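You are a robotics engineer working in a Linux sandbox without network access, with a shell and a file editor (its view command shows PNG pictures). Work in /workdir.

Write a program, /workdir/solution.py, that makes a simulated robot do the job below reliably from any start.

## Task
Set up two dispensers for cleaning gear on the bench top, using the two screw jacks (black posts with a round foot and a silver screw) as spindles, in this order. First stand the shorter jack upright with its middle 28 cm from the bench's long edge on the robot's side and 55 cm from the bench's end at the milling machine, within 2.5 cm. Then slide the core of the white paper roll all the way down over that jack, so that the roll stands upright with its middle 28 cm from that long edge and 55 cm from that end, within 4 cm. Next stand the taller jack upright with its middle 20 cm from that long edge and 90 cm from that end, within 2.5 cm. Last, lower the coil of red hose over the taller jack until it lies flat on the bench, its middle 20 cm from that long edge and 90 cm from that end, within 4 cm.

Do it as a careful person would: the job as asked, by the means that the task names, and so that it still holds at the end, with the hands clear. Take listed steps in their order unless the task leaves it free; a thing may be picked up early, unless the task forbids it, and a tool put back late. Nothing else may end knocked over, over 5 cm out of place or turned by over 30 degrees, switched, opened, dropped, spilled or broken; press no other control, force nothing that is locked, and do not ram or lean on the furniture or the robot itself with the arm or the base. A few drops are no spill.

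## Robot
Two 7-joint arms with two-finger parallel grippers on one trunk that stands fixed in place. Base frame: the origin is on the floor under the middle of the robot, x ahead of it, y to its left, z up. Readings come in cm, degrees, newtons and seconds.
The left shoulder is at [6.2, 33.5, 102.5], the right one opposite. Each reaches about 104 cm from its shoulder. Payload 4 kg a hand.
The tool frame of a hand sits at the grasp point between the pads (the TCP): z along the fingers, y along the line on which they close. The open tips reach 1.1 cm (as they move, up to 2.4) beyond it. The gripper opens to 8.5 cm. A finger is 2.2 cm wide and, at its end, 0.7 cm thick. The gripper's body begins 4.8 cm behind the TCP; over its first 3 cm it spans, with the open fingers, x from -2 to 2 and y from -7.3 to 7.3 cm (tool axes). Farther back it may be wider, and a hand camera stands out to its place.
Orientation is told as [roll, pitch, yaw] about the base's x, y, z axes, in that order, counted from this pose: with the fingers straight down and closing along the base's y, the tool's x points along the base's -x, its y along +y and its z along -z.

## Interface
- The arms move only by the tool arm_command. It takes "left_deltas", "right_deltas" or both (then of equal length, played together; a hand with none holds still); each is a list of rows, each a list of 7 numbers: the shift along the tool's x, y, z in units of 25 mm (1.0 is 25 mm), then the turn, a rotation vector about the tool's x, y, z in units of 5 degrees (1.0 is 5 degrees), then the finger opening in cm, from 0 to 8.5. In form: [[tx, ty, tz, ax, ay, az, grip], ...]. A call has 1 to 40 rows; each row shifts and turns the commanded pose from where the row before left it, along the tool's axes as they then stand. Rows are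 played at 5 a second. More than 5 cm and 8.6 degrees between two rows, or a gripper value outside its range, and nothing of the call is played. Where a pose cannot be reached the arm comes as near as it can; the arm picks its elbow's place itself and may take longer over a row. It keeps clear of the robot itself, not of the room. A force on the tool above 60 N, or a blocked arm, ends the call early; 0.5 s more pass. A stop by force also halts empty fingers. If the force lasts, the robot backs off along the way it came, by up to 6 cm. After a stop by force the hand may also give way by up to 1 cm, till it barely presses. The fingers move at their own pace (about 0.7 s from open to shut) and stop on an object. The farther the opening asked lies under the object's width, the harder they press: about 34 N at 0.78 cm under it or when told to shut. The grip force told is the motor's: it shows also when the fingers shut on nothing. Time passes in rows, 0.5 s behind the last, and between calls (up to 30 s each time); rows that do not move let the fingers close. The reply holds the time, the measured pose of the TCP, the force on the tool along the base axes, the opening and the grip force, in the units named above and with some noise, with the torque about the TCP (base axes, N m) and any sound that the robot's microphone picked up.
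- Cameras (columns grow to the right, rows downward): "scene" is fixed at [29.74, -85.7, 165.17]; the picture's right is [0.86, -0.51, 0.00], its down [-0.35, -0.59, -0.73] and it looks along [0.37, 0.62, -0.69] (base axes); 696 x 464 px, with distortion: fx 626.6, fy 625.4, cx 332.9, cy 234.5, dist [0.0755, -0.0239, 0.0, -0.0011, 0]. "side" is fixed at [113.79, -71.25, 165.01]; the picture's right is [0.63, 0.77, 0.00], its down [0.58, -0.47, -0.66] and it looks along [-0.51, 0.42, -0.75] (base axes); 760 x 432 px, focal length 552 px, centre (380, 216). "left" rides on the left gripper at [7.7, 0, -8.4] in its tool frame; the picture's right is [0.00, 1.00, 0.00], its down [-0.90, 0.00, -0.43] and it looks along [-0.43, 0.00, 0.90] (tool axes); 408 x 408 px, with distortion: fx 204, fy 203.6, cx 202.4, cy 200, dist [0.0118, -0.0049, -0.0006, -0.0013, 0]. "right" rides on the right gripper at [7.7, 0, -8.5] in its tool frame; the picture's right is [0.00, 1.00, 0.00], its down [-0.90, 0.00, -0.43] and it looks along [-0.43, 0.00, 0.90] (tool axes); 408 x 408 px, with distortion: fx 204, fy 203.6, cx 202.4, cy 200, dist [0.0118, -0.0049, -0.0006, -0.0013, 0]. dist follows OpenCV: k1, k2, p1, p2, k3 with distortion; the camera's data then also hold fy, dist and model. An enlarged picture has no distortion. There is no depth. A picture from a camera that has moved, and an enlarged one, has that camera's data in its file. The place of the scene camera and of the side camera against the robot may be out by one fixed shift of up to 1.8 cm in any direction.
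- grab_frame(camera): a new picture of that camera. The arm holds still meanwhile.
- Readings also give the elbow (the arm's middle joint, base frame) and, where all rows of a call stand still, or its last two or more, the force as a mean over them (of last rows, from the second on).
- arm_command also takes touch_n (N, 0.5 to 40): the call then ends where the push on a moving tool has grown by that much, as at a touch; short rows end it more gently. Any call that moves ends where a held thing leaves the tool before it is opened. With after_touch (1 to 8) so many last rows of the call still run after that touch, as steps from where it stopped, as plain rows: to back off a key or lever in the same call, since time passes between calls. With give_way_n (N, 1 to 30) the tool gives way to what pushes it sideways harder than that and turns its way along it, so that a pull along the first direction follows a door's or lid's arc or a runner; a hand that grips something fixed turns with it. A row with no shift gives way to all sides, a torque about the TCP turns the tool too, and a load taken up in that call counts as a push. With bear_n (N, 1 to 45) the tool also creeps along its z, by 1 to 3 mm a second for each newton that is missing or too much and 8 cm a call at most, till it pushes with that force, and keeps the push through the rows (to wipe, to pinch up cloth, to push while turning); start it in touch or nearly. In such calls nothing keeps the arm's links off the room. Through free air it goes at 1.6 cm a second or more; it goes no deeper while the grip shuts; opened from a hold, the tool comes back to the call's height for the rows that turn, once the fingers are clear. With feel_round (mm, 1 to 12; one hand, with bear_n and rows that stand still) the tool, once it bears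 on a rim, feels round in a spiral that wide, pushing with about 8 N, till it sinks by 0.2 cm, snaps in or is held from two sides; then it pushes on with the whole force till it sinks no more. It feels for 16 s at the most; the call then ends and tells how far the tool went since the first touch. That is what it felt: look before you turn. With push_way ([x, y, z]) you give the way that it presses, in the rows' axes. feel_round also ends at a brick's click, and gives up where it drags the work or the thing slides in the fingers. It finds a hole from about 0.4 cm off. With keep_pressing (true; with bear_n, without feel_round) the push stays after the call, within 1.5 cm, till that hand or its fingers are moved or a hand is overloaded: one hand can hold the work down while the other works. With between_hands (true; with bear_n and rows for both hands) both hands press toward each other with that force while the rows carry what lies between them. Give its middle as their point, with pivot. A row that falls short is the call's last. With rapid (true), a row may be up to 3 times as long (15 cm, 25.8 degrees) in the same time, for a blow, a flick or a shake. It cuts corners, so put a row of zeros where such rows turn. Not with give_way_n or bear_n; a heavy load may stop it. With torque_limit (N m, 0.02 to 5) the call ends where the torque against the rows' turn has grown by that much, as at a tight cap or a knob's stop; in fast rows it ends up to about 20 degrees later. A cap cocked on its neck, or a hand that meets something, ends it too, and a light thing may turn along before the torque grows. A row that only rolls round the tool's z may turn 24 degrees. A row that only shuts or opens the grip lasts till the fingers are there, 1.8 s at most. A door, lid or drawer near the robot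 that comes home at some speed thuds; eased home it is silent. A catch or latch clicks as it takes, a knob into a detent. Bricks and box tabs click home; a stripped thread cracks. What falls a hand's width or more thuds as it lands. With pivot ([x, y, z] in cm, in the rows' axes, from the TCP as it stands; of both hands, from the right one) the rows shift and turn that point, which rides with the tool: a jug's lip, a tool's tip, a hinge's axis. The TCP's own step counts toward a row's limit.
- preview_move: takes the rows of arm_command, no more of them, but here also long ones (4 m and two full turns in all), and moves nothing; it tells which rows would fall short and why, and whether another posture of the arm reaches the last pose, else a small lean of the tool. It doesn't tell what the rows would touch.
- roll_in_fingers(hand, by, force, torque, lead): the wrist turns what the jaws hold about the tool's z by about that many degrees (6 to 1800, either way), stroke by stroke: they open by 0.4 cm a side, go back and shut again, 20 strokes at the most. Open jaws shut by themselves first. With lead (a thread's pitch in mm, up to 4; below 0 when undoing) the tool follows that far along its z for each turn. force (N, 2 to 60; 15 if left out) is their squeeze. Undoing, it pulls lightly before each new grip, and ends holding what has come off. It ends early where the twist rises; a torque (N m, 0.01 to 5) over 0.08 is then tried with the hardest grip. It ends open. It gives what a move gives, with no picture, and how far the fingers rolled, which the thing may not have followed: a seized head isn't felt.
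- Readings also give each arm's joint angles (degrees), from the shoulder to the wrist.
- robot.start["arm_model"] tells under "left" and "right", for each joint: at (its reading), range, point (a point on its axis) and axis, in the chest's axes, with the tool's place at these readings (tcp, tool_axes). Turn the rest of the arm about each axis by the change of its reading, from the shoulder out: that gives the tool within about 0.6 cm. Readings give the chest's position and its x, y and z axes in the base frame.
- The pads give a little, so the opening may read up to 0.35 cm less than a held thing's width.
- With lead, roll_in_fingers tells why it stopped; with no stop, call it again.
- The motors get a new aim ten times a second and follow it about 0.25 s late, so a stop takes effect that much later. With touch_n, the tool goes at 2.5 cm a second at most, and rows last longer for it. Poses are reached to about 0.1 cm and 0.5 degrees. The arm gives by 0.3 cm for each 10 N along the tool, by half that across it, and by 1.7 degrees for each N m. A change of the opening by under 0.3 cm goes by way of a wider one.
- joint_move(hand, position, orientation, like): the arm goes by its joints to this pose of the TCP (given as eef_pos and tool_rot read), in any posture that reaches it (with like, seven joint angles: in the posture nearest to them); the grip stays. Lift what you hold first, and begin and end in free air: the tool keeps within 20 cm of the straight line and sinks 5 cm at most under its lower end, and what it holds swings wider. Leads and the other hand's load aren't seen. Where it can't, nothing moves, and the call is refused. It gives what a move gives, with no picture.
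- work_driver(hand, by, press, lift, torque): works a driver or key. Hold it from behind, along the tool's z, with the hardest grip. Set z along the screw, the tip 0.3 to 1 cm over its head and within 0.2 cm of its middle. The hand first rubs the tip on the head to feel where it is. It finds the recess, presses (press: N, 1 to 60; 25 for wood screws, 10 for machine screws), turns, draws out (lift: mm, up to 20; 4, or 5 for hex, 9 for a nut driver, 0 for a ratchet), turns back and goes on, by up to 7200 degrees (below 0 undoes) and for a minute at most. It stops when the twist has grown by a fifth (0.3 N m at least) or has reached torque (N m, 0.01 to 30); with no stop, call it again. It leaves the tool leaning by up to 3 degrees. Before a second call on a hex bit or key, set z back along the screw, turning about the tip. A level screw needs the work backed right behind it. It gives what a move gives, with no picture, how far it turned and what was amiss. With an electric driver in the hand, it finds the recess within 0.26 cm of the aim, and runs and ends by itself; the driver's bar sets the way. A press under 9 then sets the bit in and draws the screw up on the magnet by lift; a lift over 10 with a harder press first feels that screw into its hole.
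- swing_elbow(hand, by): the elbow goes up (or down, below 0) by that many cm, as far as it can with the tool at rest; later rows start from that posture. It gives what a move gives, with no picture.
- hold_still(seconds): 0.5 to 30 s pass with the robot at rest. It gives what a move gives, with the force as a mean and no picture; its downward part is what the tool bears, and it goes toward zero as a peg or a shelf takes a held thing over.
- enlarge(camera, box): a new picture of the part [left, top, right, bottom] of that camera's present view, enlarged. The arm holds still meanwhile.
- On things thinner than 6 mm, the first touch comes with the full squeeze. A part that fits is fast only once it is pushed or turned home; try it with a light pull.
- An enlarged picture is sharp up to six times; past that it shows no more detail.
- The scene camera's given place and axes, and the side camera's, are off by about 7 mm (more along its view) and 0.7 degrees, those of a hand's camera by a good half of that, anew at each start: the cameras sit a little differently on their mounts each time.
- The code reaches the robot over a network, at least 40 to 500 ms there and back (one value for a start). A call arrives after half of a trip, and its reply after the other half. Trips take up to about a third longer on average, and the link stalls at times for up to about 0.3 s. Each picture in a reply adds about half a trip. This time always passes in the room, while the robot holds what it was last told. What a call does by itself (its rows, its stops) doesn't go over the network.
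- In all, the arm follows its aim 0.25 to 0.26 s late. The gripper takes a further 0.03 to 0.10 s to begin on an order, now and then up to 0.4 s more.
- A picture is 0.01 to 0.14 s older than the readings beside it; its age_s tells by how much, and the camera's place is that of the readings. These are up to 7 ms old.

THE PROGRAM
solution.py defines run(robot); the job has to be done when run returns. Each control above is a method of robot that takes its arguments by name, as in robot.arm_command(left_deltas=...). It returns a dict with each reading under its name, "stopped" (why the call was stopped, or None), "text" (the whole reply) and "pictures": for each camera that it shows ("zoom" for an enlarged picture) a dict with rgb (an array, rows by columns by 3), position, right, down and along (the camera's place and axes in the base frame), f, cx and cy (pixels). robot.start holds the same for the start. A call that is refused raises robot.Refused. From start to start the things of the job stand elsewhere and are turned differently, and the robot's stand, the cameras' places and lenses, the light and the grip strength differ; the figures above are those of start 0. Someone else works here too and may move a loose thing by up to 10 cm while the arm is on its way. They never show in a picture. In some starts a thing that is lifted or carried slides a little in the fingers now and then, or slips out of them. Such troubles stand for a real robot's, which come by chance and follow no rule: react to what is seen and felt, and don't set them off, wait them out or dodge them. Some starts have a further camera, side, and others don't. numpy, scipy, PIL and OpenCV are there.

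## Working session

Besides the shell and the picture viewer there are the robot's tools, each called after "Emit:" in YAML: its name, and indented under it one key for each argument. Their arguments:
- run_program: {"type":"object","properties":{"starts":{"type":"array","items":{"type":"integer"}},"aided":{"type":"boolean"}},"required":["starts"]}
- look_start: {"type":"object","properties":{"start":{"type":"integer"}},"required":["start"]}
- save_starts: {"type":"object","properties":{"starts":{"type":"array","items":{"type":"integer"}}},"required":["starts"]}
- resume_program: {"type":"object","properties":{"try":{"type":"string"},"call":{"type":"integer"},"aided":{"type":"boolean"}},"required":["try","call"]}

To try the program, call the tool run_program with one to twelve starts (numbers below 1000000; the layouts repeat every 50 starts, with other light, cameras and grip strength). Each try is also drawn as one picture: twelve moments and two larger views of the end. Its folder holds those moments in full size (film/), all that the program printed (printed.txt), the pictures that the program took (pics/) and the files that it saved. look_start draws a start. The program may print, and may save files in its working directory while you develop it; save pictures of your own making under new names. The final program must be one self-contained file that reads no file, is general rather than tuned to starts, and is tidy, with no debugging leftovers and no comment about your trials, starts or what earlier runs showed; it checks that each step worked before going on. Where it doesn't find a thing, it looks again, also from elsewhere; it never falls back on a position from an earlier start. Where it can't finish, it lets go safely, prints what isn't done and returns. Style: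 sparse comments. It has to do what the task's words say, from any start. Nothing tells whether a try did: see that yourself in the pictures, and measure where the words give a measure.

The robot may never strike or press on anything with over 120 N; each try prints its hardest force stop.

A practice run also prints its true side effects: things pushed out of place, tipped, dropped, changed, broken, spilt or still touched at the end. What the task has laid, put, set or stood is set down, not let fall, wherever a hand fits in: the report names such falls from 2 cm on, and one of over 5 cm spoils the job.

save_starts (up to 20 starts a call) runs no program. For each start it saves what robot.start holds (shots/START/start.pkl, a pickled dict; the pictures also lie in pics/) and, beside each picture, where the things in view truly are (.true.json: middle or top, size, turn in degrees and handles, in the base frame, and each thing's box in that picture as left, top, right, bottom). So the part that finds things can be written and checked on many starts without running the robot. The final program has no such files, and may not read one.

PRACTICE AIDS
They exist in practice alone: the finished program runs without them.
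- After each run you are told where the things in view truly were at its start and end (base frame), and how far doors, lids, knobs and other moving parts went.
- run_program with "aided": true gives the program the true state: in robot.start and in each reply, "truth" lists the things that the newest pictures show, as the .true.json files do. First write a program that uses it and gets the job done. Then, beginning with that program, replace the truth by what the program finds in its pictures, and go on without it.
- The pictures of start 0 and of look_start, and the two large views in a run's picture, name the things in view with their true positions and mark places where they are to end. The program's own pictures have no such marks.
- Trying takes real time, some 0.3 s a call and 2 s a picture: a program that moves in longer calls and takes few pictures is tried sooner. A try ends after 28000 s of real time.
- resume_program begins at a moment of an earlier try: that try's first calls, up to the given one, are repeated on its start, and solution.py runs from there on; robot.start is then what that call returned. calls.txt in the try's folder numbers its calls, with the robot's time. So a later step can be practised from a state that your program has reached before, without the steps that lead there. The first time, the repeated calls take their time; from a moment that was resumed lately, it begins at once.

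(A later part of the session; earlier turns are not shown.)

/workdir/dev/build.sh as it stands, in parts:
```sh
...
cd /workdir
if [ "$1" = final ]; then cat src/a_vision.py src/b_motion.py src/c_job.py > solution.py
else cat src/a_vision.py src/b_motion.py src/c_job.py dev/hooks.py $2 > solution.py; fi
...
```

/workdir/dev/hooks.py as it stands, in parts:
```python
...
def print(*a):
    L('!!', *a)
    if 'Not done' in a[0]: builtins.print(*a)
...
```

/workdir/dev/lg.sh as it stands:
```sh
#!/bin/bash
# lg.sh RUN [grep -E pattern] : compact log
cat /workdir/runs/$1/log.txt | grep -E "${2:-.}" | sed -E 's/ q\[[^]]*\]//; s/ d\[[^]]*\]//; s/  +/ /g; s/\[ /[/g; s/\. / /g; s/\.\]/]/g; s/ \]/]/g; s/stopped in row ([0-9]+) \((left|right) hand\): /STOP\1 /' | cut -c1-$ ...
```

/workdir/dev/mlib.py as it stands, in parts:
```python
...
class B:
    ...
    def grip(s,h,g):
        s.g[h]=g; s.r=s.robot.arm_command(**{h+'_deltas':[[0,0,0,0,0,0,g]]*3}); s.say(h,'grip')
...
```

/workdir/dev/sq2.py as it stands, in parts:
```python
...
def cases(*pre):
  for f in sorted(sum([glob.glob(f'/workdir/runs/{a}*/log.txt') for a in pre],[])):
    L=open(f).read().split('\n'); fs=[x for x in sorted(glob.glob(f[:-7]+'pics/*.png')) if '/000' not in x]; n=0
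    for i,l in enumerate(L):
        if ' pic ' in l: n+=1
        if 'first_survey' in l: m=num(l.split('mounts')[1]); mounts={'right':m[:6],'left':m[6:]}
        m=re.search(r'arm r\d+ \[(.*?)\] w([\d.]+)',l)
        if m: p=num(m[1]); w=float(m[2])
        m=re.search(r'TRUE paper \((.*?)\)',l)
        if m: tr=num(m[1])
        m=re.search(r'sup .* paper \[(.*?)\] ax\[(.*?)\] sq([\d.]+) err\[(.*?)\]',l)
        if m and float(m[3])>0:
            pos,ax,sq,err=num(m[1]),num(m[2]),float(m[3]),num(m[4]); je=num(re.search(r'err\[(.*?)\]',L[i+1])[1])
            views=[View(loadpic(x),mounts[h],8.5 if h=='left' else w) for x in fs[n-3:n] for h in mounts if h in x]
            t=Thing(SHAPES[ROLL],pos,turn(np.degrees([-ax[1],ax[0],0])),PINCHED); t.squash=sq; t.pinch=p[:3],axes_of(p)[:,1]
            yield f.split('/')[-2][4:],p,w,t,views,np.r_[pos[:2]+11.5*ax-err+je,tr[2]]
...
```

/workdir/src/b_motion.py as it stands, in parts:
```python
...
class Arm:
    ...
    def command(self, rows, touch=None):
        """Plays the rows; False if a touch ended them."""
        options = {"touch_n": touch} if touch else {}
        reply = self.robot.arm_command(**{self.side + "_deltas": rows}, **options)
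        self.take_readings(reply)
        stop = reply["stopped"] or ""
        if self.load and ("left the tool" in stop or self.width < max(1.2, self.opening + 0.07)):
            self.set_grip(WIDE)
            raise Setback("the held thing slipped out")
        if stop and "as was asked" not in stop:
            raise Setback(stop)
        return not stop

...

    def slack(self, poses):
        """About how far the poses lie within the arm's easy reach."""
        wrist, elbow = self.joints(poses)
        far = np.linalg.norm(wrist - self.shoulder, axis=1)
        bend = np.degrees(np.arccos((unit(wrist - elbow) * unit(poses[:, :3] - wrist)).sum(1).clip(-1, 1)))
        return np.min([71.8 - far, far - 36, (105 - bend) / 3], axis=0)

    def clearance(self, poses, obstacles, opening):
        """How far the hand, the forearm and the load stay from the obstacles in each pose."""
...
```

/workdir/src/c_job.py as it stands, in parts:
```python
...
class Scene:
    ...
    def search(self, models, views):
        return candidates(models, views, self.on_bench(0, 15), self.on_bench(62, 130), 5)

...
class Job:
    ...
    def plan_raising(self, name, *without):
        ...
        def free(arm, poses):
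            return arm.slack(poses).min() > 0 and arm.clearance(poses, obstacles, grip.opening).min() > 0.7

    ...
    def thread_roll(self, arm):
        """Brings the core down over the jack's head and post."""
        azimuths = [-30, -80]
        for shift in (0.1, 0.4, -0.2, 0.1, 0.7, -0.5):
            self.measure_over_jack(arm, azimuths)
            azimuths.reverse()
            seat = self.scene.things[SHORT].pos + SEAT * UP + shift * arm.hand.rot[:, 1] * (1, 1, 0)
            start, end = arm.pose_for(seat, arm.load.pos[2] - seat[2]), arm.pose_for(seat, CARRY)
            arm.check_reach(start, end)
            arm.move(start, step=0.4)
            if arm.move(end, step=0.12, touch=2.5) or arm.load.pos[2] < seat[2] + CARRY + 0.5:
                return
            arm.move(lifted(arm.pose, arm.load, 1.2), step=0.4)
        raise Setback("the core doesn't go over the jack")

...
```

```bash
cd /workdir && echo == 12; dev/lg.sh 021_start12 . 125 | sed -n '/#147 /,$p' | grep -vE 'pic |w8\.[45]' | uniq | cut -c1-125 | awk '!(/sup/ && c++>0 && p); {p=/sup/}' | head -18; echo == 15;  dev/lg.sh 021_start15 . 115 | grep -B9 -m1 'slipped out'; dev/lg.sh 021_start15 'plan_rais' | head -2
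```

```text
== 12
 #147 t256 arm r6 [77.2 -31.6 101.8 4.5 16.3 -0.6] w3.55 F[0.2 0.4 -1.7] 
 sup 0.86 v2 paper [78.15 -28.4 80.43] ax[-0.05 -0.01] sq0.13 err[-0.03 -0.48]
 #154 t262 arm r4 [77.1 -31 101.8 4.5 16.7 -0.9] w3.55 F[-0.1 -0 -1.4] 
 #155 t270 arm r35 [77.8 -31 97.8 4.5 14.8 -1] w3.55 F[-0.1 -0 -1.9] touch2.5 
> lower
 #156 t274 arm r29 [78 -31 95.6 4.5 13.8 -0.8] w3.48 F[-0.1 -0.3 1.1] touch3 STOP19 the force on the tool change 
 #157 t276 arm r3 [78 -31 95.6 4.5 13.8 -0.8] w5.71 F[0.1 -0.1 -0.1] 
 #158 t279 arm r10 [76.3 -31.1 102.4 4.5 13.9 -0.8] w5.71 F[-0.2 0.1 0.1] 
 #160 t281 arm r8 [55.2 -30.1 115 0.1 20 -0.1] w5.71 F[-1 -0.3 0.3] 
> survey
 TRUE paper (77.7, -27.4, 85.4) (11.2, 11.2, 23.0)
 sup 0.94 v2 hose [68.07 32.05 72] err[0.07 0.05]
== 15
 #62 t121 arm r3 [72.6 -1.7 100.8 18 20.2 0.5] w5.7 F[-0.1 0.3 0.1] 
 #63 t126 arm r17 [74.8 -1 94.2 18 20.1 0] w5.7 F[0.3 0.4 0.2] touch2.5 
 #64 pic right
 sup 0.84 v1 paper [74.01 2.39 72] err[0.01 -0.01]
 #65 t128 arm r3 [74.9 -1 94.3 17.9 19.7 -0.3] w3.51 F[0.2 -0.1 1.2] 
 #66 t129 arm r6 [74.4 -1.1 96.7 18 20.9 -0.4] w3.49 F[-0.2 0.2 -1.6] 
< path [75 -21 111 11 26] [75 -22 111 10 26] [75 -22 111 10 26]
 #68 t141 arm r27 [75.1 -20.5 111 10.7 25.6 -0.1] w3.1 F[-0.1 -0 0.3] touch4 thud
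 #69 t143 arm r3 [75.2 -20.5 111.1 10.7 25.9 -0.4] w8.53 F[0.3 -0.3 0] 
!! Trying again: the held thing slipped out
< plan_raising 0.6s paper roll left pick [69.18 12.1 78.2 -79.08 50 0] end [73 -7.68 95.49 -79.08 40 0]
< plan_raising 0.2s paper roll right pick [69.32 -5.94 77.97 92.43 70 0] end [68.46 14.23 95.19 92.43 40 0]
```

```bash
cd /workdir && python3 - <<'EOF'
def sub(f, a, b):
    s = open(f).read(); assert s.count(a) == 1, a
    open(f, 'w').write(s.replace(a, b))
B,C='src/b_motion.py','src/c_job.py'
sub(C, "for shift in (0.1, 0.4, -0.2, 0.1, 0.7, -0.5):", "for shift in (0, 0, -0.3, 0.3, -0.6, 0.6):")
sub(B, "def slack(self, poses):", "def slack(self, poses, nearest=36):")
sub(B, "far - 36,", "far - nearest,")
sub(C, "return arm.slack(poses).min() > 0 and arm.clearance(poses, obstacles, grip.opening)", "return arm.slack(poses, 30).min() > 0 and arm.clearance(poses, obstacles, grip.opening)")
EOF
dev/build.sh
```

```text
1350 solution.py
```

Emit:
run_program:
  starts: [102,103,108,110,114,117,119,120,121,124,130,132]

```text
start 102: the program ran to its end; ended at 394 s after 187 calls; force stops 0; side effects: none; picture: runs/022_start102/film.png
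truly, at the start (base frame, cm): screw jack middle [62.6, -44.5, 75.6], turned -121.0 degrees; steel bench top top [76.5, 0.0, 72.0], turned 180.0 degrees; paper towel roll middle [86.6, -11.3, 83.5], turned -16.0 degrees; screw jack middle [57.3, -17.4, 78.0], turned 177.0 degrees; coiled hose middle [66.0, 29.7, 75.4], turned 104.0 degrees; jack five head middle [57.3, -17.4, 93.0], turned to -0.0 degrees (shut 0.0, open 3600.0); jack five thread middle [57.3, -17.4, 86.3], slid to -0.0 (shut 0.0, open 2.0); jack three head middle [62.6, -44.5, 84.0], turned to -0.0 degrees (shut 0.0, open 3600.0); jack three thread middle [62.6, -44.5, 79.3], slid to -0.0 (shut 0.0, open 2.0)
truly, at the end (base frame, cm): screw jack middle [78.0, -27.9, 75.6], turned -105.0 degrees; steel bench top top [76.5, 0.0, 72.0], turned 180.0 degrees; paper towel roll middle [77.6, -27.2, 85.4], turned -19.0 degrees; screw jack middle [70.2, 7.0, 78.0], turned -169.0 degrees; coiled hose middle [70.2, 6.8, 75.4], turned 103.0 degrees; jack five head middle [70.2, 7.0, 93.0], turned to 0.0 degrees (shut 0.0, open 3600.0); jack five thread middle [70.2, 7.0, 86.3], slid to -0.0 (shut 0.0, open 2.0); jack three head middle [78.0, -27.9, 84.0], turned to -0.0 degrees (shut 0.0, open 3600.0); degreaser bottle trigger middle [53.1, 53.9, 90.0], turned to -0.0 degrees (shut 0.0, open 20.0); jack three thread middle [78.0, -27.9, 79.3], slid to -0.0 (shut 0.0, open 2.0); program eighteen key middle [70.3, -67.7, 102.2], slid to -0.0 (shut 0.0, open 0.2); program seventeen key middle [72.3, -67.7, 102.2], slid to -0.0 (shut 0.0, open 0.2); program thirteen key middle [74.4, -67.7, 104.5], slid to -0.0 (shut 0.0, open 0.2); program sixteen key middle [74.4, -67.7, 102.2], slid to -0.0 (shut 0.0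, open 0.2)
truly, parts that move: jack five head turns from 0 (shut) to 3600 (open) degrees: -0 at the start, -0 to -0 on the way, 0 at the end; jack five thread slides from 0 (shut) to 20 (open) mm: -0 at the start, -0 to -0 on the way, -0 at the end; jack three head turns from 0 (shut) to 3600 (open) degrees: -0 at the start, -0 to -0 on the way, -0 at the end; jack three thread slides from 0 (shut) to 20 (open) mm: -0 at the start, -0 to -0 on the way, -0 at the end; program eighteen key slides from 0 (shut) to 2 (open) mm: -0 at the start, -0 to -0 on the way, -0 at the end; program seventeen key slides from 0 (shut) to 2 (open) mm: -0 at the start, -0 to -0 on the way, -0 at the end; program thirteen key slides from 0 (shut) to 2 (open) mm: -0 at the start, -0 to -0 on the way, -0 at the end; program sixteen key slides from 0 (shut) to 2 (open) mm: -0 at the start, -0 to -0 on the way, -0 at the end

start 103: the program ran to its end; ended at 583 s after 276 calls; force stops 0; side effects: none; picture: runs/022_start103/film.png
truly, at the start (base frame, cm): screw jack middle [69.8, -34.9, 75.6], turned -166.0 degrees; steel bench top top [76.5, 5.0, 72.0], turned 180.0 degrees; paper towel roll middle [88.7, -19.5, 83.5], turned 0.0 degrees; screw jack middle [57.0, -9.9, 78.0], turned 8.0 degrees; coiled hose middle [62.7, 35.0, 75.4], turned -93.0 degrees; jack five head middle [57.0, -9.9, 93.0], turned to -0.0 degrees (shut 0.0, open 3600.0); jack five thread middle [57.0, -9.9, 86.3], slid to -0.0 (shut 0.0, open 2.0); jack three head middle [69.8, -34.9, 84.0], turned to -0.0 degrees (shut 0.0, open 3600.0); jack three thread middle [69.8, -34.9, 79.3], slid to -0.0 (shut 0.0, open 2.0); program twelve key middle [70.3, -62.8, 106.8], slid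 to -0.0 (shut 0.0, open 0.2); program fifteen key middle [70.3, -62.7, 104.5], slid to -0.0 (shut 0.0, open 0.2); program eighteen key middle [70.3, -62.7, 102.2], slid to -0.0 (shut 0.0, open 0.2); program eleven key middle [72.3, -62.8, 106.8], slid to -0.0 (shut 0.0, open 0.2); program fourteen key middle [72.3, -62.7, 104.5], slid to -0.0 (shut 0.0, open 0.2); program seventeen key middle [72.3, -62.7, 102.2], slid to -0.0 (shut 0.0, open 0.2)
truly, at the end (base frame, cm): screw jack middle [78.1, -22.9, 75.6], turned -114.0 degrees; steel bench top top [76.5, 5.0, 72.0], turned 180.0 degrees; paper towel roll middle [77.7, -22.4, 85.4], turned -9.0 degrees; screw jack middle [70.0, 12.1, 78.0], turned 25.0 degrees; coiled hose middle [70.5, 12.0, 75.4], turned -95.0 degrees; jack five head middle [70.0, 12.1, 93.0], turned to 0.8 degrees (shut 0.0, open 3600.0); jack five thread middle [70.0, 12.1, 86.3], slid to 0.0 (shut 0.0, open 2.0); program twelve key middle [70.3, -62.8, 106.8], slid to -0.0 (shut 0.0, open 0.2); program fifteen key middle [70.3, -62.7, 104.5], slid to -0.0 (shut 0.0, open 0.2); program eleven key middle [72.3, -62.8, 106.8], slid to -0.0 (shut 0.0, open 0.2); program eighteen key middle [70.3, -62.7, 102.2], slid to -0.0 (shut 0.0, open 0.2); program fourteen key middle [72.3, -62.7, 104.5], slid to -0.0 (shut 0.0, open 0.2); program ten key middle [74.4, -62.8, 106.8], slid to -0.0 (shut 0.0, open 0.2); program seventeen key middle [72.3, -62.7, 102.2], slid to -0.0 (shut 0.0, open 0.2); jack three head middle [78.1, -22.9, 84.0], turned to 0.2 degrees (shut 0.0, open 3600.0); program thirteen key middle [74.4, -62.7, 104.5], slid to -0.0 (shut 0.0, open 0.2)
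truly, parts that move: jack five head turns from 0 (shut) to 3600 (open) degrees: -0 at the start, -0 to 0.8 on the way, 0.8 at the end; jack five thread slides from 0 (shut) to 20 (open) mm: -0 at the start, -0 to -0 on the way, 0 at the end; jack three head turns from 0 (shut) to 3600 (open) degrees: -0 at the start, -0 to 0.2 on the way, 0.2 at the end; jack three thread slides from 0 (shut) to 20 (open) mm: -0 at the start, -0 to -0 on the way, 0 at the end; program twelve key slides from 0 (shut) to 2 (open) mm: -0 at the start, -0 to -0 on the way, -0 at the end; program fifteen key slides from 0 (shut) to 2 (open) mm: -0 at the start, -0 to -0 on the way, -0 at the end; program eighteen key slides from 0 (shut) to 2 (open) mm: -0 at the start, -0 to -0 on the way, -0 at the end; program eleven key slides from 0 (shut) to 2 (open) mm: -0 at the start, -0 to -0 on the way, -0 at the end

start 108: the program ran to its end; ended at 398 s after 178 calls; force stops 0; side effects: none; picture: runs/022_start108/film.png
truly, at the start (base frame, cm): screw jack middle [68.3, -39.3, 75.6], turned -73.0 degrees; steel bench top top [76.5, 0.0, 72.0], turned -180.0 degrees; paper towel roll middle [90.1, -8.2, 83.5], turned 144.0 degrees; screw jack middle [60.4, -17.4, 78.0], turned -3.0 degrees; coiled hose middle [62.8, 25.7, 75.4], turned -2.0 degrees; jack five head middle [60.4, -17.4, 93.0], turned to -0.0 degrees (shut 0.0, open 3600.0); jack five thread middle [60.4, -17.4, 86.3], slid to -0.0 (shut 0.0, open 2.0); jack three head middle [68.3, -39.3, 84.0], turned to -0.0 degrees (shut 0.0, open 3600.0); jack three thread middle [68.3, -39.3, 79.3], slid to -0.0 (shut 0.0, open 2.0); degreaser bottle trigger middle [53.1, 54.0, 90.0], turned to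 -0.0 degrees (shut 0.0, open 20.0)
truly, at the end (base frame, cm): screw jack middle [77.9, -28.0, 75.6], turned -77.0 degrees; steel bench top top [76.5, 0.0, 72.0], turned -180.0 degrees; paper towel roll middle [77.7, -27.4, 85.4], turned 131.0 degrees; screw jack middle [70.2, 7.0, 78.0], turned 13.0 degrees; coiled hose middle [70.5, 7.6, 75.4], turned -5.0 degrees; jack five head middle [70.2, 7.0, 93.0], turned to -0.0 degrees (shut 0.0, open 3600.0); jack five thread middle [70.2, 7.0, 86.3], slid to -0.0 (shut 0.0, open 2.0); jack three head middle [77.9, -28.0, 84.0], turned to 1.2 degrees (shut 0.0, open 3600.0); degreaser bottle trigger middle [53.1, 54.0, 90.0], turned to -0.0 degrees (shut 0.0, open 20.0); program eighteen key middle [70.3, -67.7, 102.2], slid to -0.0 (shut 0.0, open 0.2); jack three thread middle [77.9, -28.0, 79.3], slid to 0.0 (shut 0.0, open 2.0); program seventeen key middle [72.3, -67.7, 102.2], slid to -0.0 (shut 0.0, open 0.2); program sixteen key middle [74.4, -67.7, 102.2], slid to -0.0 (shut 0.0, open 0.2); axis dial middle [79.8, -67.7, 112.3], turned to 90.0 degrees (shut -90.0, open 90.0)
truly, parts that move: jack five head turns from 0 (shut) to 3600 (open) degrees: -0 at the start, -0 to -0 on the way, -0 at the end; jack five thread slides from 0 (shut) to 20 (open) mm: -0 at the start, -0 to -0 on the way, -0 at the end; jack three head turns from 0 (shut) to 3600 (open) degrees: -0 at the start, -0 to 1.2 on the way, 1.2 at the end; jack three thread slides from 0 (shut) to 20 (open) mm: -0 at the start, -0 to -0 on the way, 0 at the end; degreaser bottle trigger turns from 0 (shut) to 20 (open) degrees: -0 at the start, -0 to -0 on the way, -0 at the end; program eighteen key slides from 0 (shut) to 2 (open) mm: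 -0 at the start, -0 to -0 on the way, -0 at the end; program seventeen key slides from 0 (shut) to 2 (open) mm: -0 at the start, -0 to -0 on the way, -0 at the end; program sixteen key slides from 0 (shut) to 2 (open) mm: -0 at the start, -0 to -0 on the way, -0 at the end

start 110: the program ran to its end; ended at 429 s after 222 calls; force stops 0; side effects: none; picture: runs/022_start110/film.png
truly, at the start (base frame, cm): screw jack middle [81.7, -31.2, 75.6], turned 81.0 degrees; steel bench top top [81.5, 5.0, 72.0], turned -180.0 degrees; paper towel roll middle [80.5, 12.4, 83.5], turned -3.0 degrees; screw jack middle [58.3, -9.6, 78.0], turned -36.0 degrees; coiled hose middle [68.4, 35.0, 75.4], turned -169.0 degrees; cycle stop button middle [52.3, -62.9, 112.6], slid to -0.0 (shut 0.0, open 0.4); cycle start button middle [52.3, -63.8, 117.4], slid to -0.0 (shut 0.0, open 0.4); emergency stop button middle [52.5, -62.7, 122.9], slid to 0.0 (shut 0.0, open 0.8); count zero key middle [58.3, -65.0, 120.8], slid to -0.0 (shut 0.0, open 0.2); end key middle [60.7, -64.4, 117.9], slid to -0.0 (shut 0.0, open 0.2); feed dial middle [63.5, -62.9, 113.2], turned to 30.0 degrees (shut -90.0, open 90.0); hold key middle [60.6, -65.0, 120.8], slid to -0.0 (shut 0.0, open 0.2); jack five head middle [58.3, -9.6, 93.0], turned to -0.0 degrees (shut 0.0, open 3600.0); rel key middle [63.0, -64.4, 117.7], slid to -0.0 (shut 0.0, open 0.2); jack five thread middle [58.3, -9.6, 86.3], slid to -0.0 (shut 0.0, open 2.0); abs key middle [65.3, -64.4, 117.7], slid to -0.0 (shut 0.0, open 0.2)
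truly, at the end (base frame, cm): screw jack middle [83.0, -22.7, 75.6], turned 97.0 degrees; steel bench top top [81.5, 5.0, 72.0], turned -180.0 degrees; paper towel roll middle [82.7, -22.1, 85.4], turned -27.0 degrees; screw jack middle [75.0, 12.3, 78.0], turned -14.0 degrees; coiled hose middle [76.1, 12.6, 75.4], turned -162.0 degrees; jack five head middle [75.0, 12.3, 93.0], turned to 1.3 degrees (shut 0.0, open 3600.0); cycle stop button middle [52.3, -62.9, 112.6], slid to -0.0 (shut 0.0, open 0.4); emergency stop button middle [52.5, -62.7, 122.9], slid to 0.0 (shut 0.0, open 0.8); feed dial middle [63.5, -62.9, 113.2], turned to 30.0 degrees (shut -90.0, open 90.0); cycle start button middle [52.3, -63.8, 117.4], slid to -0.0 (shut 0.0, open 0.4); end key middle [60.7, -64.4, 117.9], slid to -0.0 (shut 0.0, open 0.2); rel key middle [63.0, -64.4, 117.7], slid to -0.0 (shut 0.0, open 0.2); count zero key middle [58.3, -65.0, 120.8], slid to -0.0 (shut 0.0, open 0.2); hold key middle [60.6, -65.0, 120.8], slid to -0.0 (shut 0.0, open 0.2); abs key middle [65.3, -64.4, 117.7], slid to -0.0 (shut 0.0, open 0.2); jack five thread middle [75.0, 12.3, 86.3], slid to 0.0 (shut 0.0, open 2.0)
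truly, parts that move: cycle stop button slides from 0 (shut) to 4 (open) mm: -0 at the start, -0 to -0 on the way, -0 at the end; cycle start button slides from 0 (shut) to 4 (open) mm: -0 at the start, -0 to -0 on the way, -0 at the end; emergency stop button slides from 0 (shut) to 8 (open) mm: 0 at the start, 0 to 0 on the way, 0 at the end; count zero key slides from 0 (shut) to 2 (open) mm: -0 at the start, -0 to -0 on the way, -0 at the end; end key slides from 0 (shut) to 2 (open) mm: -0 at the start, -0 to -0 on the way, -0 at the end; feed dial turns from -90 (shut) to 90 (open) degrees: 30 at the start, 30 to 30 on the way, 30 at the end; hold key slides from 0 (shut) to 2 (open) mm: -0 at the start, -0 to -0 on the way, -0 at the end; jack five head turns from 0 (shut) to 3600 (open) degrees: -0 at the start, -0 to 1.3 on the way, 1.3 at the end

start 114: the program ran to its end; ended at 379 s after 180 calls; force stops 0; side effects: none; picture: runs/022_start114/film.png
truly, at the start (base frame, cm): screw jack middle [61.6, -32.4, 75.6], turned -16.0 degrees; steel bench top top [76.5, 0.0, 72.0], turned 180.0 degrees; paper towel roll middle [86.1, -9.3, 83.5], turned 94.0 degrees; screw jack middle [58.5, -18.3, 78.0], turned -119.0 degrees; coiled hose middle [63.3, 28.8, 75.4], turned -13.0 degrees; jack five head middle [58.5, -18.3, 93.0], turned to -0.0 degrees (shut 0.0, open 3600.0); jack five thread middle [58.5, -18.3, 86.3], slid to -0.0 (shut 0.0, open 2.0); jack three head middle [61.6, -32.4, 84.0], turned to -0.0 degrees (shut 0.0, open 3600.0); jack three thread middle [61.6, -32.4, 79.3], slid to -0.0 (shut 0.0, open 2.0); feed dial middle [58.5, -67.9, 113.2], turned to 30.0 degrees (shut -90.0, open 90.0)
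truly, at the end (base frame, cm): screw jack middle [78.1, -28.0, 75.6], turned -15.0 degrees; steel bench top top [76.5, 0.0, 72.0], turned 180.0 degrees; paper towel roll middle [78.3, -27.6, 85.5], turned 83.0 degrees; screw jack middle [70.1, 7.0, 78.0], turned -104.0 degrees; coiled hose middle [70.1, 7.7, 75.4], turned -9.0 degrees; jack five head middle [70.1, 7.0, 93.0], turned to 0.4 degrees (shut 0.0, open 3600.0); jack five thread middle [70.1, 7.0, 86.3], slid to 0.0 (shut 0.0, open 2.0); feed dial middle [58.5, -67.9, 113.2], turned to 30.0 degrees (shut -90.0, open 90.0); jack three head middle [78.1, -28.0, 84.0], turned to -0.0 degrees (shut 0.0, open 3600.0); degreaser bottle trigger middle [53.1, 53.9, 90.0], turned to -0.0 degrees (shut 0.0, open 20.0); mode dial middle [67.0, -67.8, 112.8], turned to 60.0 degrees (shut -60.0, open 60.0); abs key middle [60.3, -69.4, 117.7], slid to -0.0 (shut 0.0, open 0.2); inch key middle [64.9, -69.3, 117.5], slid to -0.0 (shut 0.0, open 0.2); alarm off key middle [67.2, -69.3, 117.5], slid to -0.0 (shut 0.0, open 0.2); c one-eighty key middle [64.5, -70.0, 120.6], slid to -0.0 (shut 0.0, open 0.2); mm key middle [69.5, -69.4, 117.5], slid to -0.0 (shut 0.0, open 0.2)
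truly, parts that move: jack five head turns from 0 (shut) to 3600 (open) degrees: -0 at the start, -0 to 0.5 on the way, 0.4 at the end; jack five thread slides from 0 (shut) to 20 (open) mm: -0 at the start, -0 to -0 on the way, 0 at the end; jack three head turns from 0 (shut) to 3600 (open) degrees: -0 at the start, -0 to -0 on the way, -0 at the end; jack three thread slides from 0 (shut) to 20 (open) mm: -0 at the start, -0 to -0 on the way, -0 at the end; feed dial turns from -90 (shut) to 90 (open) degrees: 30 at the start, 30 to 30 on the way, 30 at the end; mode dial turns from -60 (shut) to 60 (open) degrees: 60 at the start, 60 to 60 on the way, 60 at the end; abs key slides from 0 (shut) to 2 (open) mm: -0 at the start, -0 to -0 on the way, -0 at the end; inch key slides from 0 (shut) to 2 (open) mm: -0 at the start, -0 to -0 on the way, -0 at the end

start 117: the program ran to its end; ended at 423 s after 224 calls; force stops 0; side effects: none; picture: runs/022_start117/film.png
truly, at the start (base frame, cm): screw jack middle [69.7, -32.1, 75.6], turned 18.0 degrees; steel bench top top [76.5, -5.0, 72.0], turned 180.0 degrees; paper towel roll middle [87.7, -17.2, 83.5], turned -134.0 degrees; screw jack middle [55.6, -17.4, 78.0], turned -86.0 degrees; coiled hose middle [61.8, 23.5, 75.4], turned -93.0 degrees; jack five head middle [55.6, -17.4, 93.0], turned to -0.0 degrees (shut 0.0, open 3600.0); jack five thread middle [55.6, -17.4, 86.3], slid to -0.0 (shut 0.0, open 2.0); jack three head middle [69.7, -32.1, 84.0], turned to -0.0 degrees (shut 0.0, open 3600.0); jack three thread middle [69.7, -32.1, 79.3], slid to -0.0 (shut 0.0, open 2.0)
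truly, at the end (base frame, cm): screw jack middle [78.0, -32.8, 75.6], turned 16.0 degrees; steel bench top top [76.5, -5.0, 72.0], turned 180.0 degrees; paper towel roll middle [77.7, -32.2, 85.4], turned -142.0 degrees; screw jack middle [70.1, 2.2, 78.0], turned -73.0 degrees; coiled hose middle [70.4, 1.9, 75.4], turned -101.0 degrees; jack five head middle [70.1, 2.2, 93.0], turned to 2.1 degrees (shut 0.0, open 3600.0); degreaser bottle trigger middle [53.1, 48.9, 90.0], turned to -0.0 degrees (shut 0.0, open 20.0); jack three head middle [78.0, -32.8, 84.0], turned to 0.4 degrees (shut 0.0, open 3600.0); jack five thread middle [70.1, 2.2, 86.3], slid to 0.0 (shut 0.0, open 2.0); jack three thread middle [78.0, -32.8, 79.3], slid to 0.0 (shut 0.0, open 2.0); degreaser bottle middle [56.0, 50.0, 83.2], turned 20.0 degrees
truly, parts that move: jack five head turns from 0 (shut) to 3600 (open) degrees: -0 at the start, -0 to 2.6 on the way, 2.1 at the end; jack five thread slides from 0 (shut) to 20 (open) mm: -0 at the start, -0 to -0 on the way, 0 at the end; jack three head turns from 0 (shut) to 3600 (open) degrees: -0 at the start, -0 to 0.4 on the way, 0.4 at the end; jack three thread slides from 0 (shut) to 20 (open) mm: -0 at the start, -0 to -0 on the way, 0 at the end; degreaser bottle trigger turns from 0 (shut) to 20 (open) degrees: -0 at the start, -0 to -0 on the way, -0 at the end; program fifteen key slides from 0 (shut) to 2 (open) mm: -0 at the start, -0 to -0 on the way, -0 at the end; program eighteen key slides from 0 (shut) to 2 (open) mm: -0 at the start, -0 to -0 on the way, -0 at the end; program eleven key slides from 0 (shut) to 2 (open) mm: -0 at the start, -0 to -0 on the way, -0 at the end

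start 119: the program ran to its end; ended at 339 s after 154 calls; force stops 0; side effects: none; picture: runs/022_start119/film.png
truly, at the start (base frame, cm): screw jack middle [62.7, -44.6, 75.6], turned -45.0 degrees; steel bench top top [76.5, 0.0, 72.0], turned 180.0 degrees; paper towel roll middle [74.7, 8.3, 83.5], turned 75.0 degrees; screw jack middle [60.6, -13.9, 78.0], turned -77.0 degrees; coiled hose middle [68.0, 32.0, 75.4], turned 180.0 degrees; jack three head middle [62.7, -44.6, 84.0], turned to -0.0 degrees (shut 0.0, open 3600.0); jack five head middle [60.6, -13.9, 93.0], turned to -0.0 degrees (shut 0.0, open 3600.0); jack five thread middle [60.6, -13.9, 86.3], slid to -0.0 (shut 0.0, open 2.0); jack three thread middle [62.7, -44.6, 79.3], slid to -0.0 (shut 0.0, open 2.0); degreaser bottle trigger middle [53.1, 53.9, 90.0], turned to -0.0 degrees (shut 0.0, open 20.0); degreaser bottle middle [56.0, 55.0, 83.2], turned 20.0 degrees
truly, at the end (base frame, cm): screw jack middle [77.8, -28.0, 75.6], turned -15.0 degrees; steel bench top top [76.5, 0.0, 72.0], turned 180.0 degrees; paper towel roll middle [78.0, -27.7, 85.5], turned 51.0 degrees; screw jack middle [70.1, 7.3, 78.0], turned -67.0 degrees; coiled hose middle [70.5, 8.0, 75.4], turned -177.0 degrees; jack five head middle [70.1, 7.3, 93.0], turned to -0.0 degrees (shut 0.0, open 3600.0); jack five thread middle [70.1, 7.3, 86.3], slid to -0.0 (shut 0.0, open 2.0); jack three head middle [77.8, -28.0, 84.0], turned to 0.0 degrees (shut 0.0, open 3600.0); degreaser bottle trigger middle [53.1, 53.9, 90.0], turned to -0.0 degrees (shut 0.0, open 20.0); jack three thread middle [77.8, -28.0, 79.3], slid to 0.0 (shut 0.0, open 2.0)
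truly, parts that move: jack three head turns from 0 (shut) to 3600 (open) degrees: -0 at the start, -0 to -0 on the way, 0 at the end; jack five head turns from 0 (shut) to 3600 (open) degrees: -0 at the start, -0 to 0.1 on the way, -0 at the end; jack five thread slides from 0 (shut) to 20 (open) mm: -0 at the start, -0 to -0 on the way, -0 at the end; jack three thread slides from 0 (shut) to 20 (open) mm: -0 at the start, -0 to -0 on the way, 0 at the end; degreaser bottle trigger turns from 0 (shut) to 20 (open) degrees: -0 at the start, -0 to -0 on the way, -0 at the end; vice two front jaw slides from 0 (shut) to 12 (open) mm: 6.1 at the start, 6.1 to 6.1 on the way, 6.1 at the end; program eighteen key slides from 0 (shut) to 2 (open) mm: -0 at the start, -0 to -0 on the way, -0 at the end; program fifteen key slides from 0 (shut) to 2 (open) mm: -0 at the start, -0 to -0 on the way, -0 at the end

start 120: the program ran to its end; ended at 349 s after 177 calls; force stops 0; side effects: none; picture: runs/022_start120/film.png
truly, at the start (base frame, cm): screw jack middle [65.9, -21.8, 75.6], turned -128.0 degrees; steel bench top top [76.5, 0.0, 72.0], turned 180.0 degrees; paper towel roll middle [97.3, -16.5, 83.5], turned 109.0 degrees; screw jack middle [56.4, 9.9, 78.0], turned 42.0 degrees; coiled hose middle [66.4, 29.6, 75.4], turned -1.0 degrees; jack five head middle [56.4, 9.9, 93.0], turned to -0.0 degrees (shut 0.0, open 3600.0); jack five thread middle [56.4, 9.9, 86.3], slid to -0.0 (shut 0.0, open 2.0); jack three head middle [65.9, -21.8, 84.0], turned to -0.0 degrees (shut 0.0, open 3600.0); jack three thread middle [65.9, -21.8, 79.3], slid to -0.0 (shut 0.0, open 2.0); degreaser bottle trigger middle [53.1, 53.9, 90.0], turned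 to -0.0 degrees (shut 0.0, open 20.0); cycle stop button middle [47.3, -67.9, 112.6], slid to -0.0 (shut 0.0, open 0.4); feed dial middle [58.5, -67.9, 113.2], turned to 30.0 degrees (shut -90.0, open 90.0); degreaser bottle middle [56.0, 55.0, 83.2], turned 20.0 degrees
truly, at the end (base frame, cm): screw jack middle [77.8, -28.0, 75.6], turned -137.0 degrees; steel bench top top [76.5, 0.0, 72.0], turned 180.0 degrees; paper towel roll middle [77.8, -27.3, 85.4], turned 109.0 degrees; screw jack middle [70.3, 6.7, 78.0], turned 45.0 degrees; coiled hose middle [71.1, 7.2, 75.4], turned 6.0 degrees; jack five head middle [70.3, 6.7, 93.0], turned to 0.4 degrees (shut 0.0, open 3600.0); jack five thread middle [70.3, 6.7, 86.3], slid to 0.0 (shut 0.0, open 2.0); feed dial middle [58.5, -67.9, 113.2], turned to 30.0 degrees (shut -90.0, open 90.0); jack three head middle [77.8, -28.0, 84.0], turned to 1.6 degrees (shut 0.0, open 3600.0); degreaser bottle trigger middle [53.1, 53.9, 90.0], turned to -0.0 degrees (shut 0.0, open 20.0); mode dial middle [67.0, -67.8, 112.8], turned to 60.0 degrees (shut -60.0, open 60.0); program twelve key middle [70.3, -67.8, 106.8], slid to -0.0 (shut 0.0, open 0.2); program fifteen key middle [70.3, -67.7, 104.5], slid to -0.0 (shut 0.0, open 0.2); t six key middle [72.5, -68.1, 111.1], slid to -0.0 (shut 0.0, open 0.2); jack three thread middle [77.8, -28.0, 79.3], slid to 0.0 (shut 0.0, open 2.0); program eleven key middle [72.3, -67.8, 106.8], slid to -0.0 (shut 0.0, open 0.2)
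truly, parts that move: jack five head turns from 0 (shut) to 3600 (open) degrees: -0 at the start, -0 to 0.4 on the way, 0.4 at the end; jack five thread slides from 0 (shut) to 20 (open) mm: -0 at the start, -0 to -0 on the way, 0 at the end; jack three head turns from 0 (shut) to 3600 (open) degrees: -0 at the start, -0 to 1.6 on the way, 1.6 at the end; jack three thread slides from 0 (shut) to 20 (open) mm: -0 at the start, -0 to -0 on the way, 0 at the end; degreaser bottle trigger turns from 0 (shut) to 20 (open) degrees: -0 at the start, -0 to -0 on the way, -0 at the end; cycle stop button slides from 0 (shut) to 4 (open) mm: -0 at the start, -0 to -0 on the way, -0 at the end; feed dial turns from -90 (shut) to 90 (open) degrees: 30 at the start, 30 to 30 on the way, 30 at the end; mode dial turns from -60 (shut) to 60 (open) degrees: 60 at the start, 60 to 60 on the way, 60 at the end

start 121: the program ran to its end; ended at 357 s after 196 calls; force stops 0; side effects: none; picture: runs/022_start121/film.png
truly, at the start (base frame, cm): screw jack middle [69.2, -26.6, 75.6], turned 143.0 degrees; steel bench top top [76.5, 0.0, 72.0], turned 180.0 degrees; paper towel roll middle [58.1, -13.9, 83.5], turned -71.0 degrees; screw jack middle [62.1, 13.8, 78.0], turned 176.0 degrees; coiled hose middle [61.5, 32.5, 75.4], turned -4.0 degrees; jack five head middle [62.1, 13.8, 93.0], turned to -0.0 degrees (shut 0.0, open 3600.0); jack five thread middle [62.1, 13.8, 86.3], slid to -0.0 (shut 0.0, open 2.0); jack three head middle [69.2, -26.6, 84.0], turned to -0.0 degrees (shut 0.0, open 3600.0); jack three thread middle [69.2, -26.6, 79.3], slid to -0.0 (shut 0.0, open 2.0); program eighteen key middle [70.3, -67.7, 102.2], slid to -0.0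 (shut 0.0, open 0.2); program fifteen key middle [70.3, -67.7, 104.5], slid to -0.0 (shut 0.0, open 0.2); degreaser bottle trigger middle [53.1, 53.9, 90.0], turned to -0.0 degrees (shut 0.0, open 20.0); program seventeen key middle [72.3, -67.7, 102.2], slid to -0.0 (shut 0.0, open 0.2); program fourteen key middle [72.3, -67.7, 104.5], slid to -0.0 (shut 0.0, open 0.2); program sixteen key middle [74.4, -67.7, 102.2], slid to -0.0 (shut 0.0, open 0.2); program thirteen key middle [74.4, -67.7, 104.5], slid to -0.0 (shut 0.0, open 0.2)
truly, at the end (base frame, cm): screw jack middle [78.2, -27.9, 75.6], turned 144.0 degrees; steel bench top top [76.5, 0.0, 72.0], turned 180.0 degrees; paper towel roll middle [77.9, -27.4, 85.4], turned -92.0 degrees; screw jack middle [70.0, 6.7, 78.0], turned 176.0 degrees; coiled hose middle [69.9, 6.3, 75.4], turned -7.0 degrees; jack five head middle [70.0, 6.7, 93.0], turned to 2.1 degrees (shut 0.0, open 3600.0); jack five thread middle [70.0, 6.7, 86.3], slid to 0.0 (shut 0.0, open 2.0); jack three head middle [78.2, -27.9, 84.0], turned to 1.3 degrees (shut 0.0, open 3600.0); degreaser bottle trigger middle [53.1, 53.9, 90.0], turned to -0.0 degrees (shut 0.0, open 20.0); program fifteen key middle [70.3, -67.7, 104.5], slid to -0.0 (shut 0.0, open 0.2); program eighteen key middle [70.3, -67.7, 102.2], slid to -0.0 (shut 0.0, open 0.2); jack three thread middle [78.2, -27.9, 79.3], slid to 0.0 (shut 0.0, open 2.0); program fourteen key middle [72.3, -67.7, 104.5], slid to -0.0 (shut 0.0, open 0.2); program ten key middle [74.4, -67.8, 106.8], slid to -0.0 (shut 0.0, open 0.2); program seventeen key middle [72.3, -67.7, 102.2], slid to -0.0 (shut 0.0, open 0.2); program thirteen key middle [74.4, -67.7, 104.5], slid to -0.0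 (shut 0.0, open 0.2)
truly, parts that move: jack five head turns from 0 (shut) to 3600 (open) degrees: -0 at the start, -0 to 2.1 on the way, 2.1 at the end; jack five thread slides from 0 (shut) to 20 (open) mm: -0 at the start, -0 to -0 on the way, 0 at the end; jack three head turns from 0 (shut) to 3600 (open) degrees: -0 at the start, -0 to 1.3 on the way, 1.3 at the end; jack three thread slides from 0 (shut) to 20 (open) mm: -0 at the start, -0 to -0 on the way, 0 at the end; program eighteen key slides from 0 (shut) to 2 (open) mm: -0 at the start, -0 to -0 on the way, -0 at the end; program fifteen key slides from 0 (shut) to 2 (open) mm: -0 at the start, -0 to -0 on the way, -0 at the end; degreaser bottle trigger turns from 0 (shut) to 20 (open) degrees: -0 at the start, -0 to -0 on the way, -0 at the end; program seventeen key slides from 0 (shut) to 2 (open) mm: -0 at the start, -0 to -0 on the way, -0 at the end

start 124: the program ran to its end; ended at 453 s after 240 calls; force stops 0; side effects: none; picture: runs/022_start124/film.png
truly, at the start (base frame, cm): screw jack middle [78.2, -41.1, 75.6], turned -25.0 degrees; steel bench top top [81.5, 0.0, 72.0], turned 180.0 degrees; paper towel roll middle [71.1, -2.8, 83.5], turned 56.0 degrees; screw jack middle [59.0, -21.7, 78.0], turned 58.0 degrees; coiled hose middle [73.0, 32.0, 75.4], turned 180.0 degrees; cycle stop button middle [52.3, -67.9, 112.6], slid to -0.0 (shut 0.0, open 0.4); cycle start button middle [52.3, -68.8, 117.4], slid to -0.0 (shut 0.0, open 0.4); count zero key middle [58.3, -70.0, 120.8], slid to -0.0 (shut 0.0, open 0.2); end key middle [60.7, -69.4, 117.9], slid to -0.0 (shut 0.0, open 0.2); feed dial middle [63.5, -67.9, 113.2], turned to 30.0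 degrees (shut -90.0, open 90.0); hold key middle [60.6, -70.0, 120.8], slid to -0.0 (shut 0.0, open 0.2); rel key middle [63.0, -69.4, 117.7], slid to -0.0 (shut 0.0, open 0.2); abs key middle [65.3, -69.4, 117.7], slid to -0.0 (shut 0.0, open 0.2); tilt key middle [64.9, -70.0, 120.6], slid to -0.0 (shut 0.0, open 0.2); c two-seventy key middle [67.2, -70.0, 120.6], slid to -0.0 (shut 0.0, open 0.2); inch key middle [69.9, -69.4, 117.5], slid to -0.0 (shut 0.0, open 0.2)
truly, at the end (base frame, cm): screw jack middle [83.2, -27.7, 75.6], turned -15.0 degrees; steel bench top top [81.5, 0.0, 72.0], turned 180.0 degrees; paper towel roll middle [82.8, -27.2, 85.4], turned 28.0 degrees; screw jack middle [75.2, 7.4, 78.0], turned 74.0 degrees; coiled hose middle [75.6, 8.1, 75.4], turned -163.0 degrees; jack five head middle [75.2, 7.4, 93.0], turned to -0.0 degrees (shut 0.0, open 3600.0); cycle stop button middle [52.3, -67.9, 112.6], slid to -0.0 (shut 0.0, open 0.4); jack five thread middle [75.2, 7.4, 86.3], slid to -0.0 (shut 0.0, open 2.0); feed dial middle [63.5, -67.9, 113.2], turned to 30.0 degrees (shut -90.0, open 90.0); cycle start button middle [52.3, -68.8, 117.4], slid to -0.0 (shut 0.0, open 0.4); degreaser bottle trigger middle [58.1, 53.9, 90.0], turned to -0.0 degrees (shut 0.0, open 20.0); end key middle [60.7, -69.4, 117.9], slid to -0.0 (shut 0.0, open 0.2); rel key middle [63.0, -69.4, 117.7], slid to -0.0 (shut 0.0, open 0.2); count zero key middle [58.3, -70.0, 120.8], slid to -0.0 (shut 0.0, open 0.2); hold key middle [60.6, -70.0, 120.8], slid to -0.0 (shut 0.0, open 0.2); abs key middle [65.3, -69.4, 117.7], slid to -0.0 (shut 0.0, open 0.2)
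truly, parts that move: cycle stop button slides from 0 (shut) to 4 (open) mm: -0 at the start, -0 to -0 on the way, -0 at the end; cycle start button slides from 0 (shut) to 4 (open) mm: -0 at the start, -0 to -0 on the way, -0 at the end; count zero key slides from 0 (shut) to 2 (open) mm: -0 at the start, -0 to -0 on the way, -0 at the end; end key slides from 0 (shut) to 2 (open) mm: -0 at the start, -0 to -0 on the way, -0 at the end; feed dial turns from -90 (shut) to 90 (open) degrees: 30 at the start, 30 to 30 on the way, 30 at the end; hold key slides from 0 (shut) to 2 (open) mm: -0 at the start, -0 to -0 on the way, -0 at the end; rel key slides from 0 (shut) to 2 (open) mm: -0 at the start, -0 to -0 on the way, -0 at the end; abs key slides from 0 (shut) to 2 (open) mm: -0 at the start, -0 to -0 on the way, -0 at the end

start 130: the program ran to its end; ended at 341 s after 152 calls; force stops 0; side effects: none; picture: runs/022_start130/film.png
truly, at the start (base frame, cm): screw jack middle [67.1, -36.3, 75.6], turned -71.0 degrees; steel bench top top [81.5, -5.0, 72.0], turned -180.0 degrees; paper towel roll middle [75.8, -4.4, 83.5], turned -178.0 degrees; screw jack middle [58.2, -6.8, 78.0], turned 80.0 degrees; coiled hose middle [68.4, 22.2, 75.4], turned -173.0 degrees; jack three head middle [67.1, -36.3, 84.0], turned to -0.0 degrees (shut 0.0, open 3600.0); jack three thread middle [67.1, -36.3, 79.3], slid to -0.0 (shut 0.0, open 2.0); jack five head middle [58.2, -6.8, 93.0], turned to -0.0 degrees (shut 0.0, open 3600.0); jack five thread middle [58.2, -6.8, 86.3], slid to -0.0 (shut 0.0, open 2.0); degreaser bottle trigger middle [58.1, 49.0, 90.0], turned to -0.0 degrees (shut 0.0, open 20.0); degreaser bottle middle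 [61.0, 50.0, 83.2], turned 20.0 degrees
truly, at the end (base frame, cm): screw jack middle [83.0, -32.7, 75.6], turned -69.0 degrees; steel bench top top [81.5, -5.0, 72.0], turned -180.0 degrees; paper towel roll middle [83.1, -32.1, 85.4], turned 158.0 degrees; screw jack middle [75.1, 2.4, 78.0], turned 80.0 degrees; coiled hose middle [75.0, 2.6, 75.4], turned -177.0 degrees; degreaser bottle trigger middle [58.1, 49.0, 90.0], turned to -0.0 degrees (shut 0.0, open 20.0); jack five head middle [75.1, 2.4, 93.0], turned to 0.1 degrees (shut 0.0, open 3600.0); jack five thread middle [75.1, 2.4, 86.3], slid to 0.0 (shut 0.0, open 2.0); jack three head middle [83.0, -32.7, 84.0], turned to 0.2 degrees (shut 0.0, open 3600.0); degreaser bottle middle [61.0, 50.0, 83.2], turned 20.0 degrees
truly, parts that move: jack three head turns from 0 (shut) to 3600 (open) degrees: -0 at the start, -0 to 0.3 on the way, 0.2 at the end; jack three thread slides from 0 (shut) to 20 (open) mm: -0 at the start, -0 to -0 on the way, 0 at the end; jack five head turns from 0 (shut) to 3600 (open) degrees: -0 at the start, -0 to 0.1 on the way, 0.1 at the end; jack five thread slides from 0 (shut) to 20 (open) mm: -0 at the start, -0 to -0 on the way, 0 at the end; degreaser bottle trigger turns from 0 (shut) to 20 (open) degrees: -0 at the start, -0 to -0 on the way, -0 at the end; vice two front jaw slides from 0 (shut) to 12 (open) mm: 6.1 at the start, 6.1 to 6.1 on the way, 6.1 at the end; program fifteen key slides from 0 (shut) to 2 (open) mm: -0 at the start, -0 to -0 on the way, -0 at the end; program eighteen key slides from 0 (shut) to 2 (open) mm: -0 at the start, -0 to -0 on the way, -0 at the end

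start 132: the program ran to its end; ended at 385 s after 178 calls; force stops 0; side effects: none; picture: runs/022_start132/film.png
truly, at the start (base frame, cm): screw jack middle [75.4, -40.8, 75.6], turned 13.0 degrees; steel bench top top [81.5, 0.0, 72.0], turned 180.0 degrees; paper towel roll middle [100.1, -18.6, 83.5], turned -25.0 degrees; screw jack middle [66.1, -15.5, 78.0], turned 154.0 degrees; coiled hose middle [68.7, 33.5, 75.4], turned 89.0 degrees; jack five head middle [66.1, -15.5, 93.0], turned to -0.0 degrees (shut 0.0, open 3600.0); jack five thread middle [66.1, -15.5, 86.3], slid to -0.0 (shut 0.0, open 2.0); jack three head middle [75.4, -40.8, 84.0], turned to -0.0 degrees (shut 0.0, open 3600.0); jack three thread middle [75.4, -40.8, 79.3], slid to -0.0 (shut 0.0, open 2.0); degreaser bottle trigger middle [58.1, 53.9, 90.0], turned to -0.0 degrees (shut 0.0, open 20.0); program eighteen key middle [75.3, -67.7, 102.2], slid to -0.0 (shut 0.0, open 0.2); program seventeen key middle [77.3, -67.7, 102.2], slid to -0.0 (shut 0.0, open 0.2); program sixteen key middle [79.4, -67.7, 102.2], slid to -0.0 (shut 0.0, open 0.2); program thirteen key middle [79.4, -67.7, 104.5], slid to -0.0 (shut 0.0, open 0.2); degreaser bottle middle [61.0, 55.0, 83.2], turned 20.0 degrees
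truly, at the end (base frame, cm): screw jack middle [83.1, -27.9, 75.6], turned 23.0 degrees; steel bench top top [81.5, 0.0, 72.0], turned 180.0 degrees; paper towel roll middle [83.3, -27.5, 85.5], turned -38.0 degrees; screw jack middle [75.3, 7.3, 78.0], turned 169.0 degrees; coiled hose middle [74.6, 7.6, 75.4], turned 92.0 degrees; jack five head middle [75.3, 7.3, 93.0], turned to 1.3 degrees (shut 0.0, open 3600.0); jack five thread middle [75.3, 7.3, 86.3], slid to 0.0 (shut 0.0, open 2.0); degreaser bottle trigger middle [58.1, 53.9, 90.0], turned to -0.0 degrees (shut 0.0, open 20.0); jack three head middle [83.1, -27.9, 84.0], turned to 0.0 degrees (shut 0.0, open 3600.0); program eighteen key middle [75.3, -67.7, 102.2], slid to -0.0 (shut 0.0, open 0.2)
truly, parts that move: jack five head turns from 0 (shut) to 3600 (open) degrees: -0 at the start, -0 to 1.6 on the way, 1.3 at the end; jack five thread slides from 0 (shut) to 20 (open) mm: -0 at the start, -0 to -0 on the way, 0 at the end; jack three head turns from 0 (shut) to 3600 (open) degrees: -0 at the start, -0 to -0 on the way, 0 at the end; jack three thread slides from 0 (shut) to 20 (open) mm: -0 at the start, -0 to -0 on the way, -0 at the end; degreaser bottle trigger turns from 0 (shut) to 20 (open) degrees: -0 at the start, -0 to -0 on the way, -0 at the end; program eighteen key slides from 0 (shut) to 2 (open) mm: -0 at the start, -0 to -0 on the way, -0 at the end; program seventeen key slides from 0 (shut) to 2 (open) mm: -0 at the start, -0 to -0 on the way, -0 at the end; program sixteen key slides from 0 (shut) to 2 (open) mm: -0 at the start, -0 to -0 on the way, -0 at the end
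```

```bash
cd /workdir && cat > dev/ev.py <<'EOF'
# ev.py RUNPREFIX : events per start
import sys,glob,re
for d in sorted(glob.glob(f'/workdir/runs/{sys.argv[1]}*')):
    out=[]; step=''; last=''; grip_t=0; t=0; snags=0; inthread=False
    for l in open(d+'/log.txt'):
        m=re.match(r'\s+#(\d+) t(\d+) (\w+) (\w)(\d*) \[([^\]]*)\] w([\d.]+)',l)
        if m: last=f"#{m[1]}{m[4]}{m[5]} z{float(m[6].split()[2]):.0f}"; t=int(m[2])
        r=re.search(r'in row (\d+)',l)
        if m and r: last+=f" row{r[1]}"
        if l.startswith('> do_step'): step=l.split()[2]
        if l.startswith('> '): inthread=l.startswith('> thread')
        if inthread and 'touch2.5' in l and 'stopped' in l: out.append(f'snag({last})')
        if m and 'thud' in l: out.append('thud')
        if m and 'left the tool' in l or m and 'held thing' in l: out.append('LEFT')
        if l.startswith('!!'): out.append(f"[{step} {last}: {l[3:].replace('Trying again: ','').strip()[:46]}]")
        if 'PANEL' in l and float(l.split()[1])<3: out.append('PANEL'+l.split()[1])
        if l.startswith('< find_anywhere'): out.append('ANYWHERE')
        if l.startswith('> raise'): out.append('RAISE')
        if 'Traceback' in l: out.append('CRASH')
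    print(d.split('start')[1],t,' '.join(out))
EOF
python3 dev/ev.py 022
```

```text
102 393 snag(#107r40 z107 row37)
103 581 [short #35r13 z91: the short jack isn't where it was] LEFT [paper #117r3 z101: the held thing slipped out] [tall #208l28 z96 row10: the load touched something]
108 397 
110 428 [ #24r7 z101: the hose coil wasn't found] [short #58r13 z93: the short jack isn't where it was]
114 378 
117 423 [short #35r13 z93: the short jack isn't where it was]
119 339 
120 348 
121 357 [short #38r12 z86 row8: the load touched something] [hose #157l14 z88: the hose coil isn't where it was]
124 453 snag(#82r27 z102 row3) [tall #121r36 z95 row25: the load touched something] [hose #173l1 z78 row1: the load touched something] [hose #198l28 z83 row6: the load touched something]
130 341 
132 384 
```

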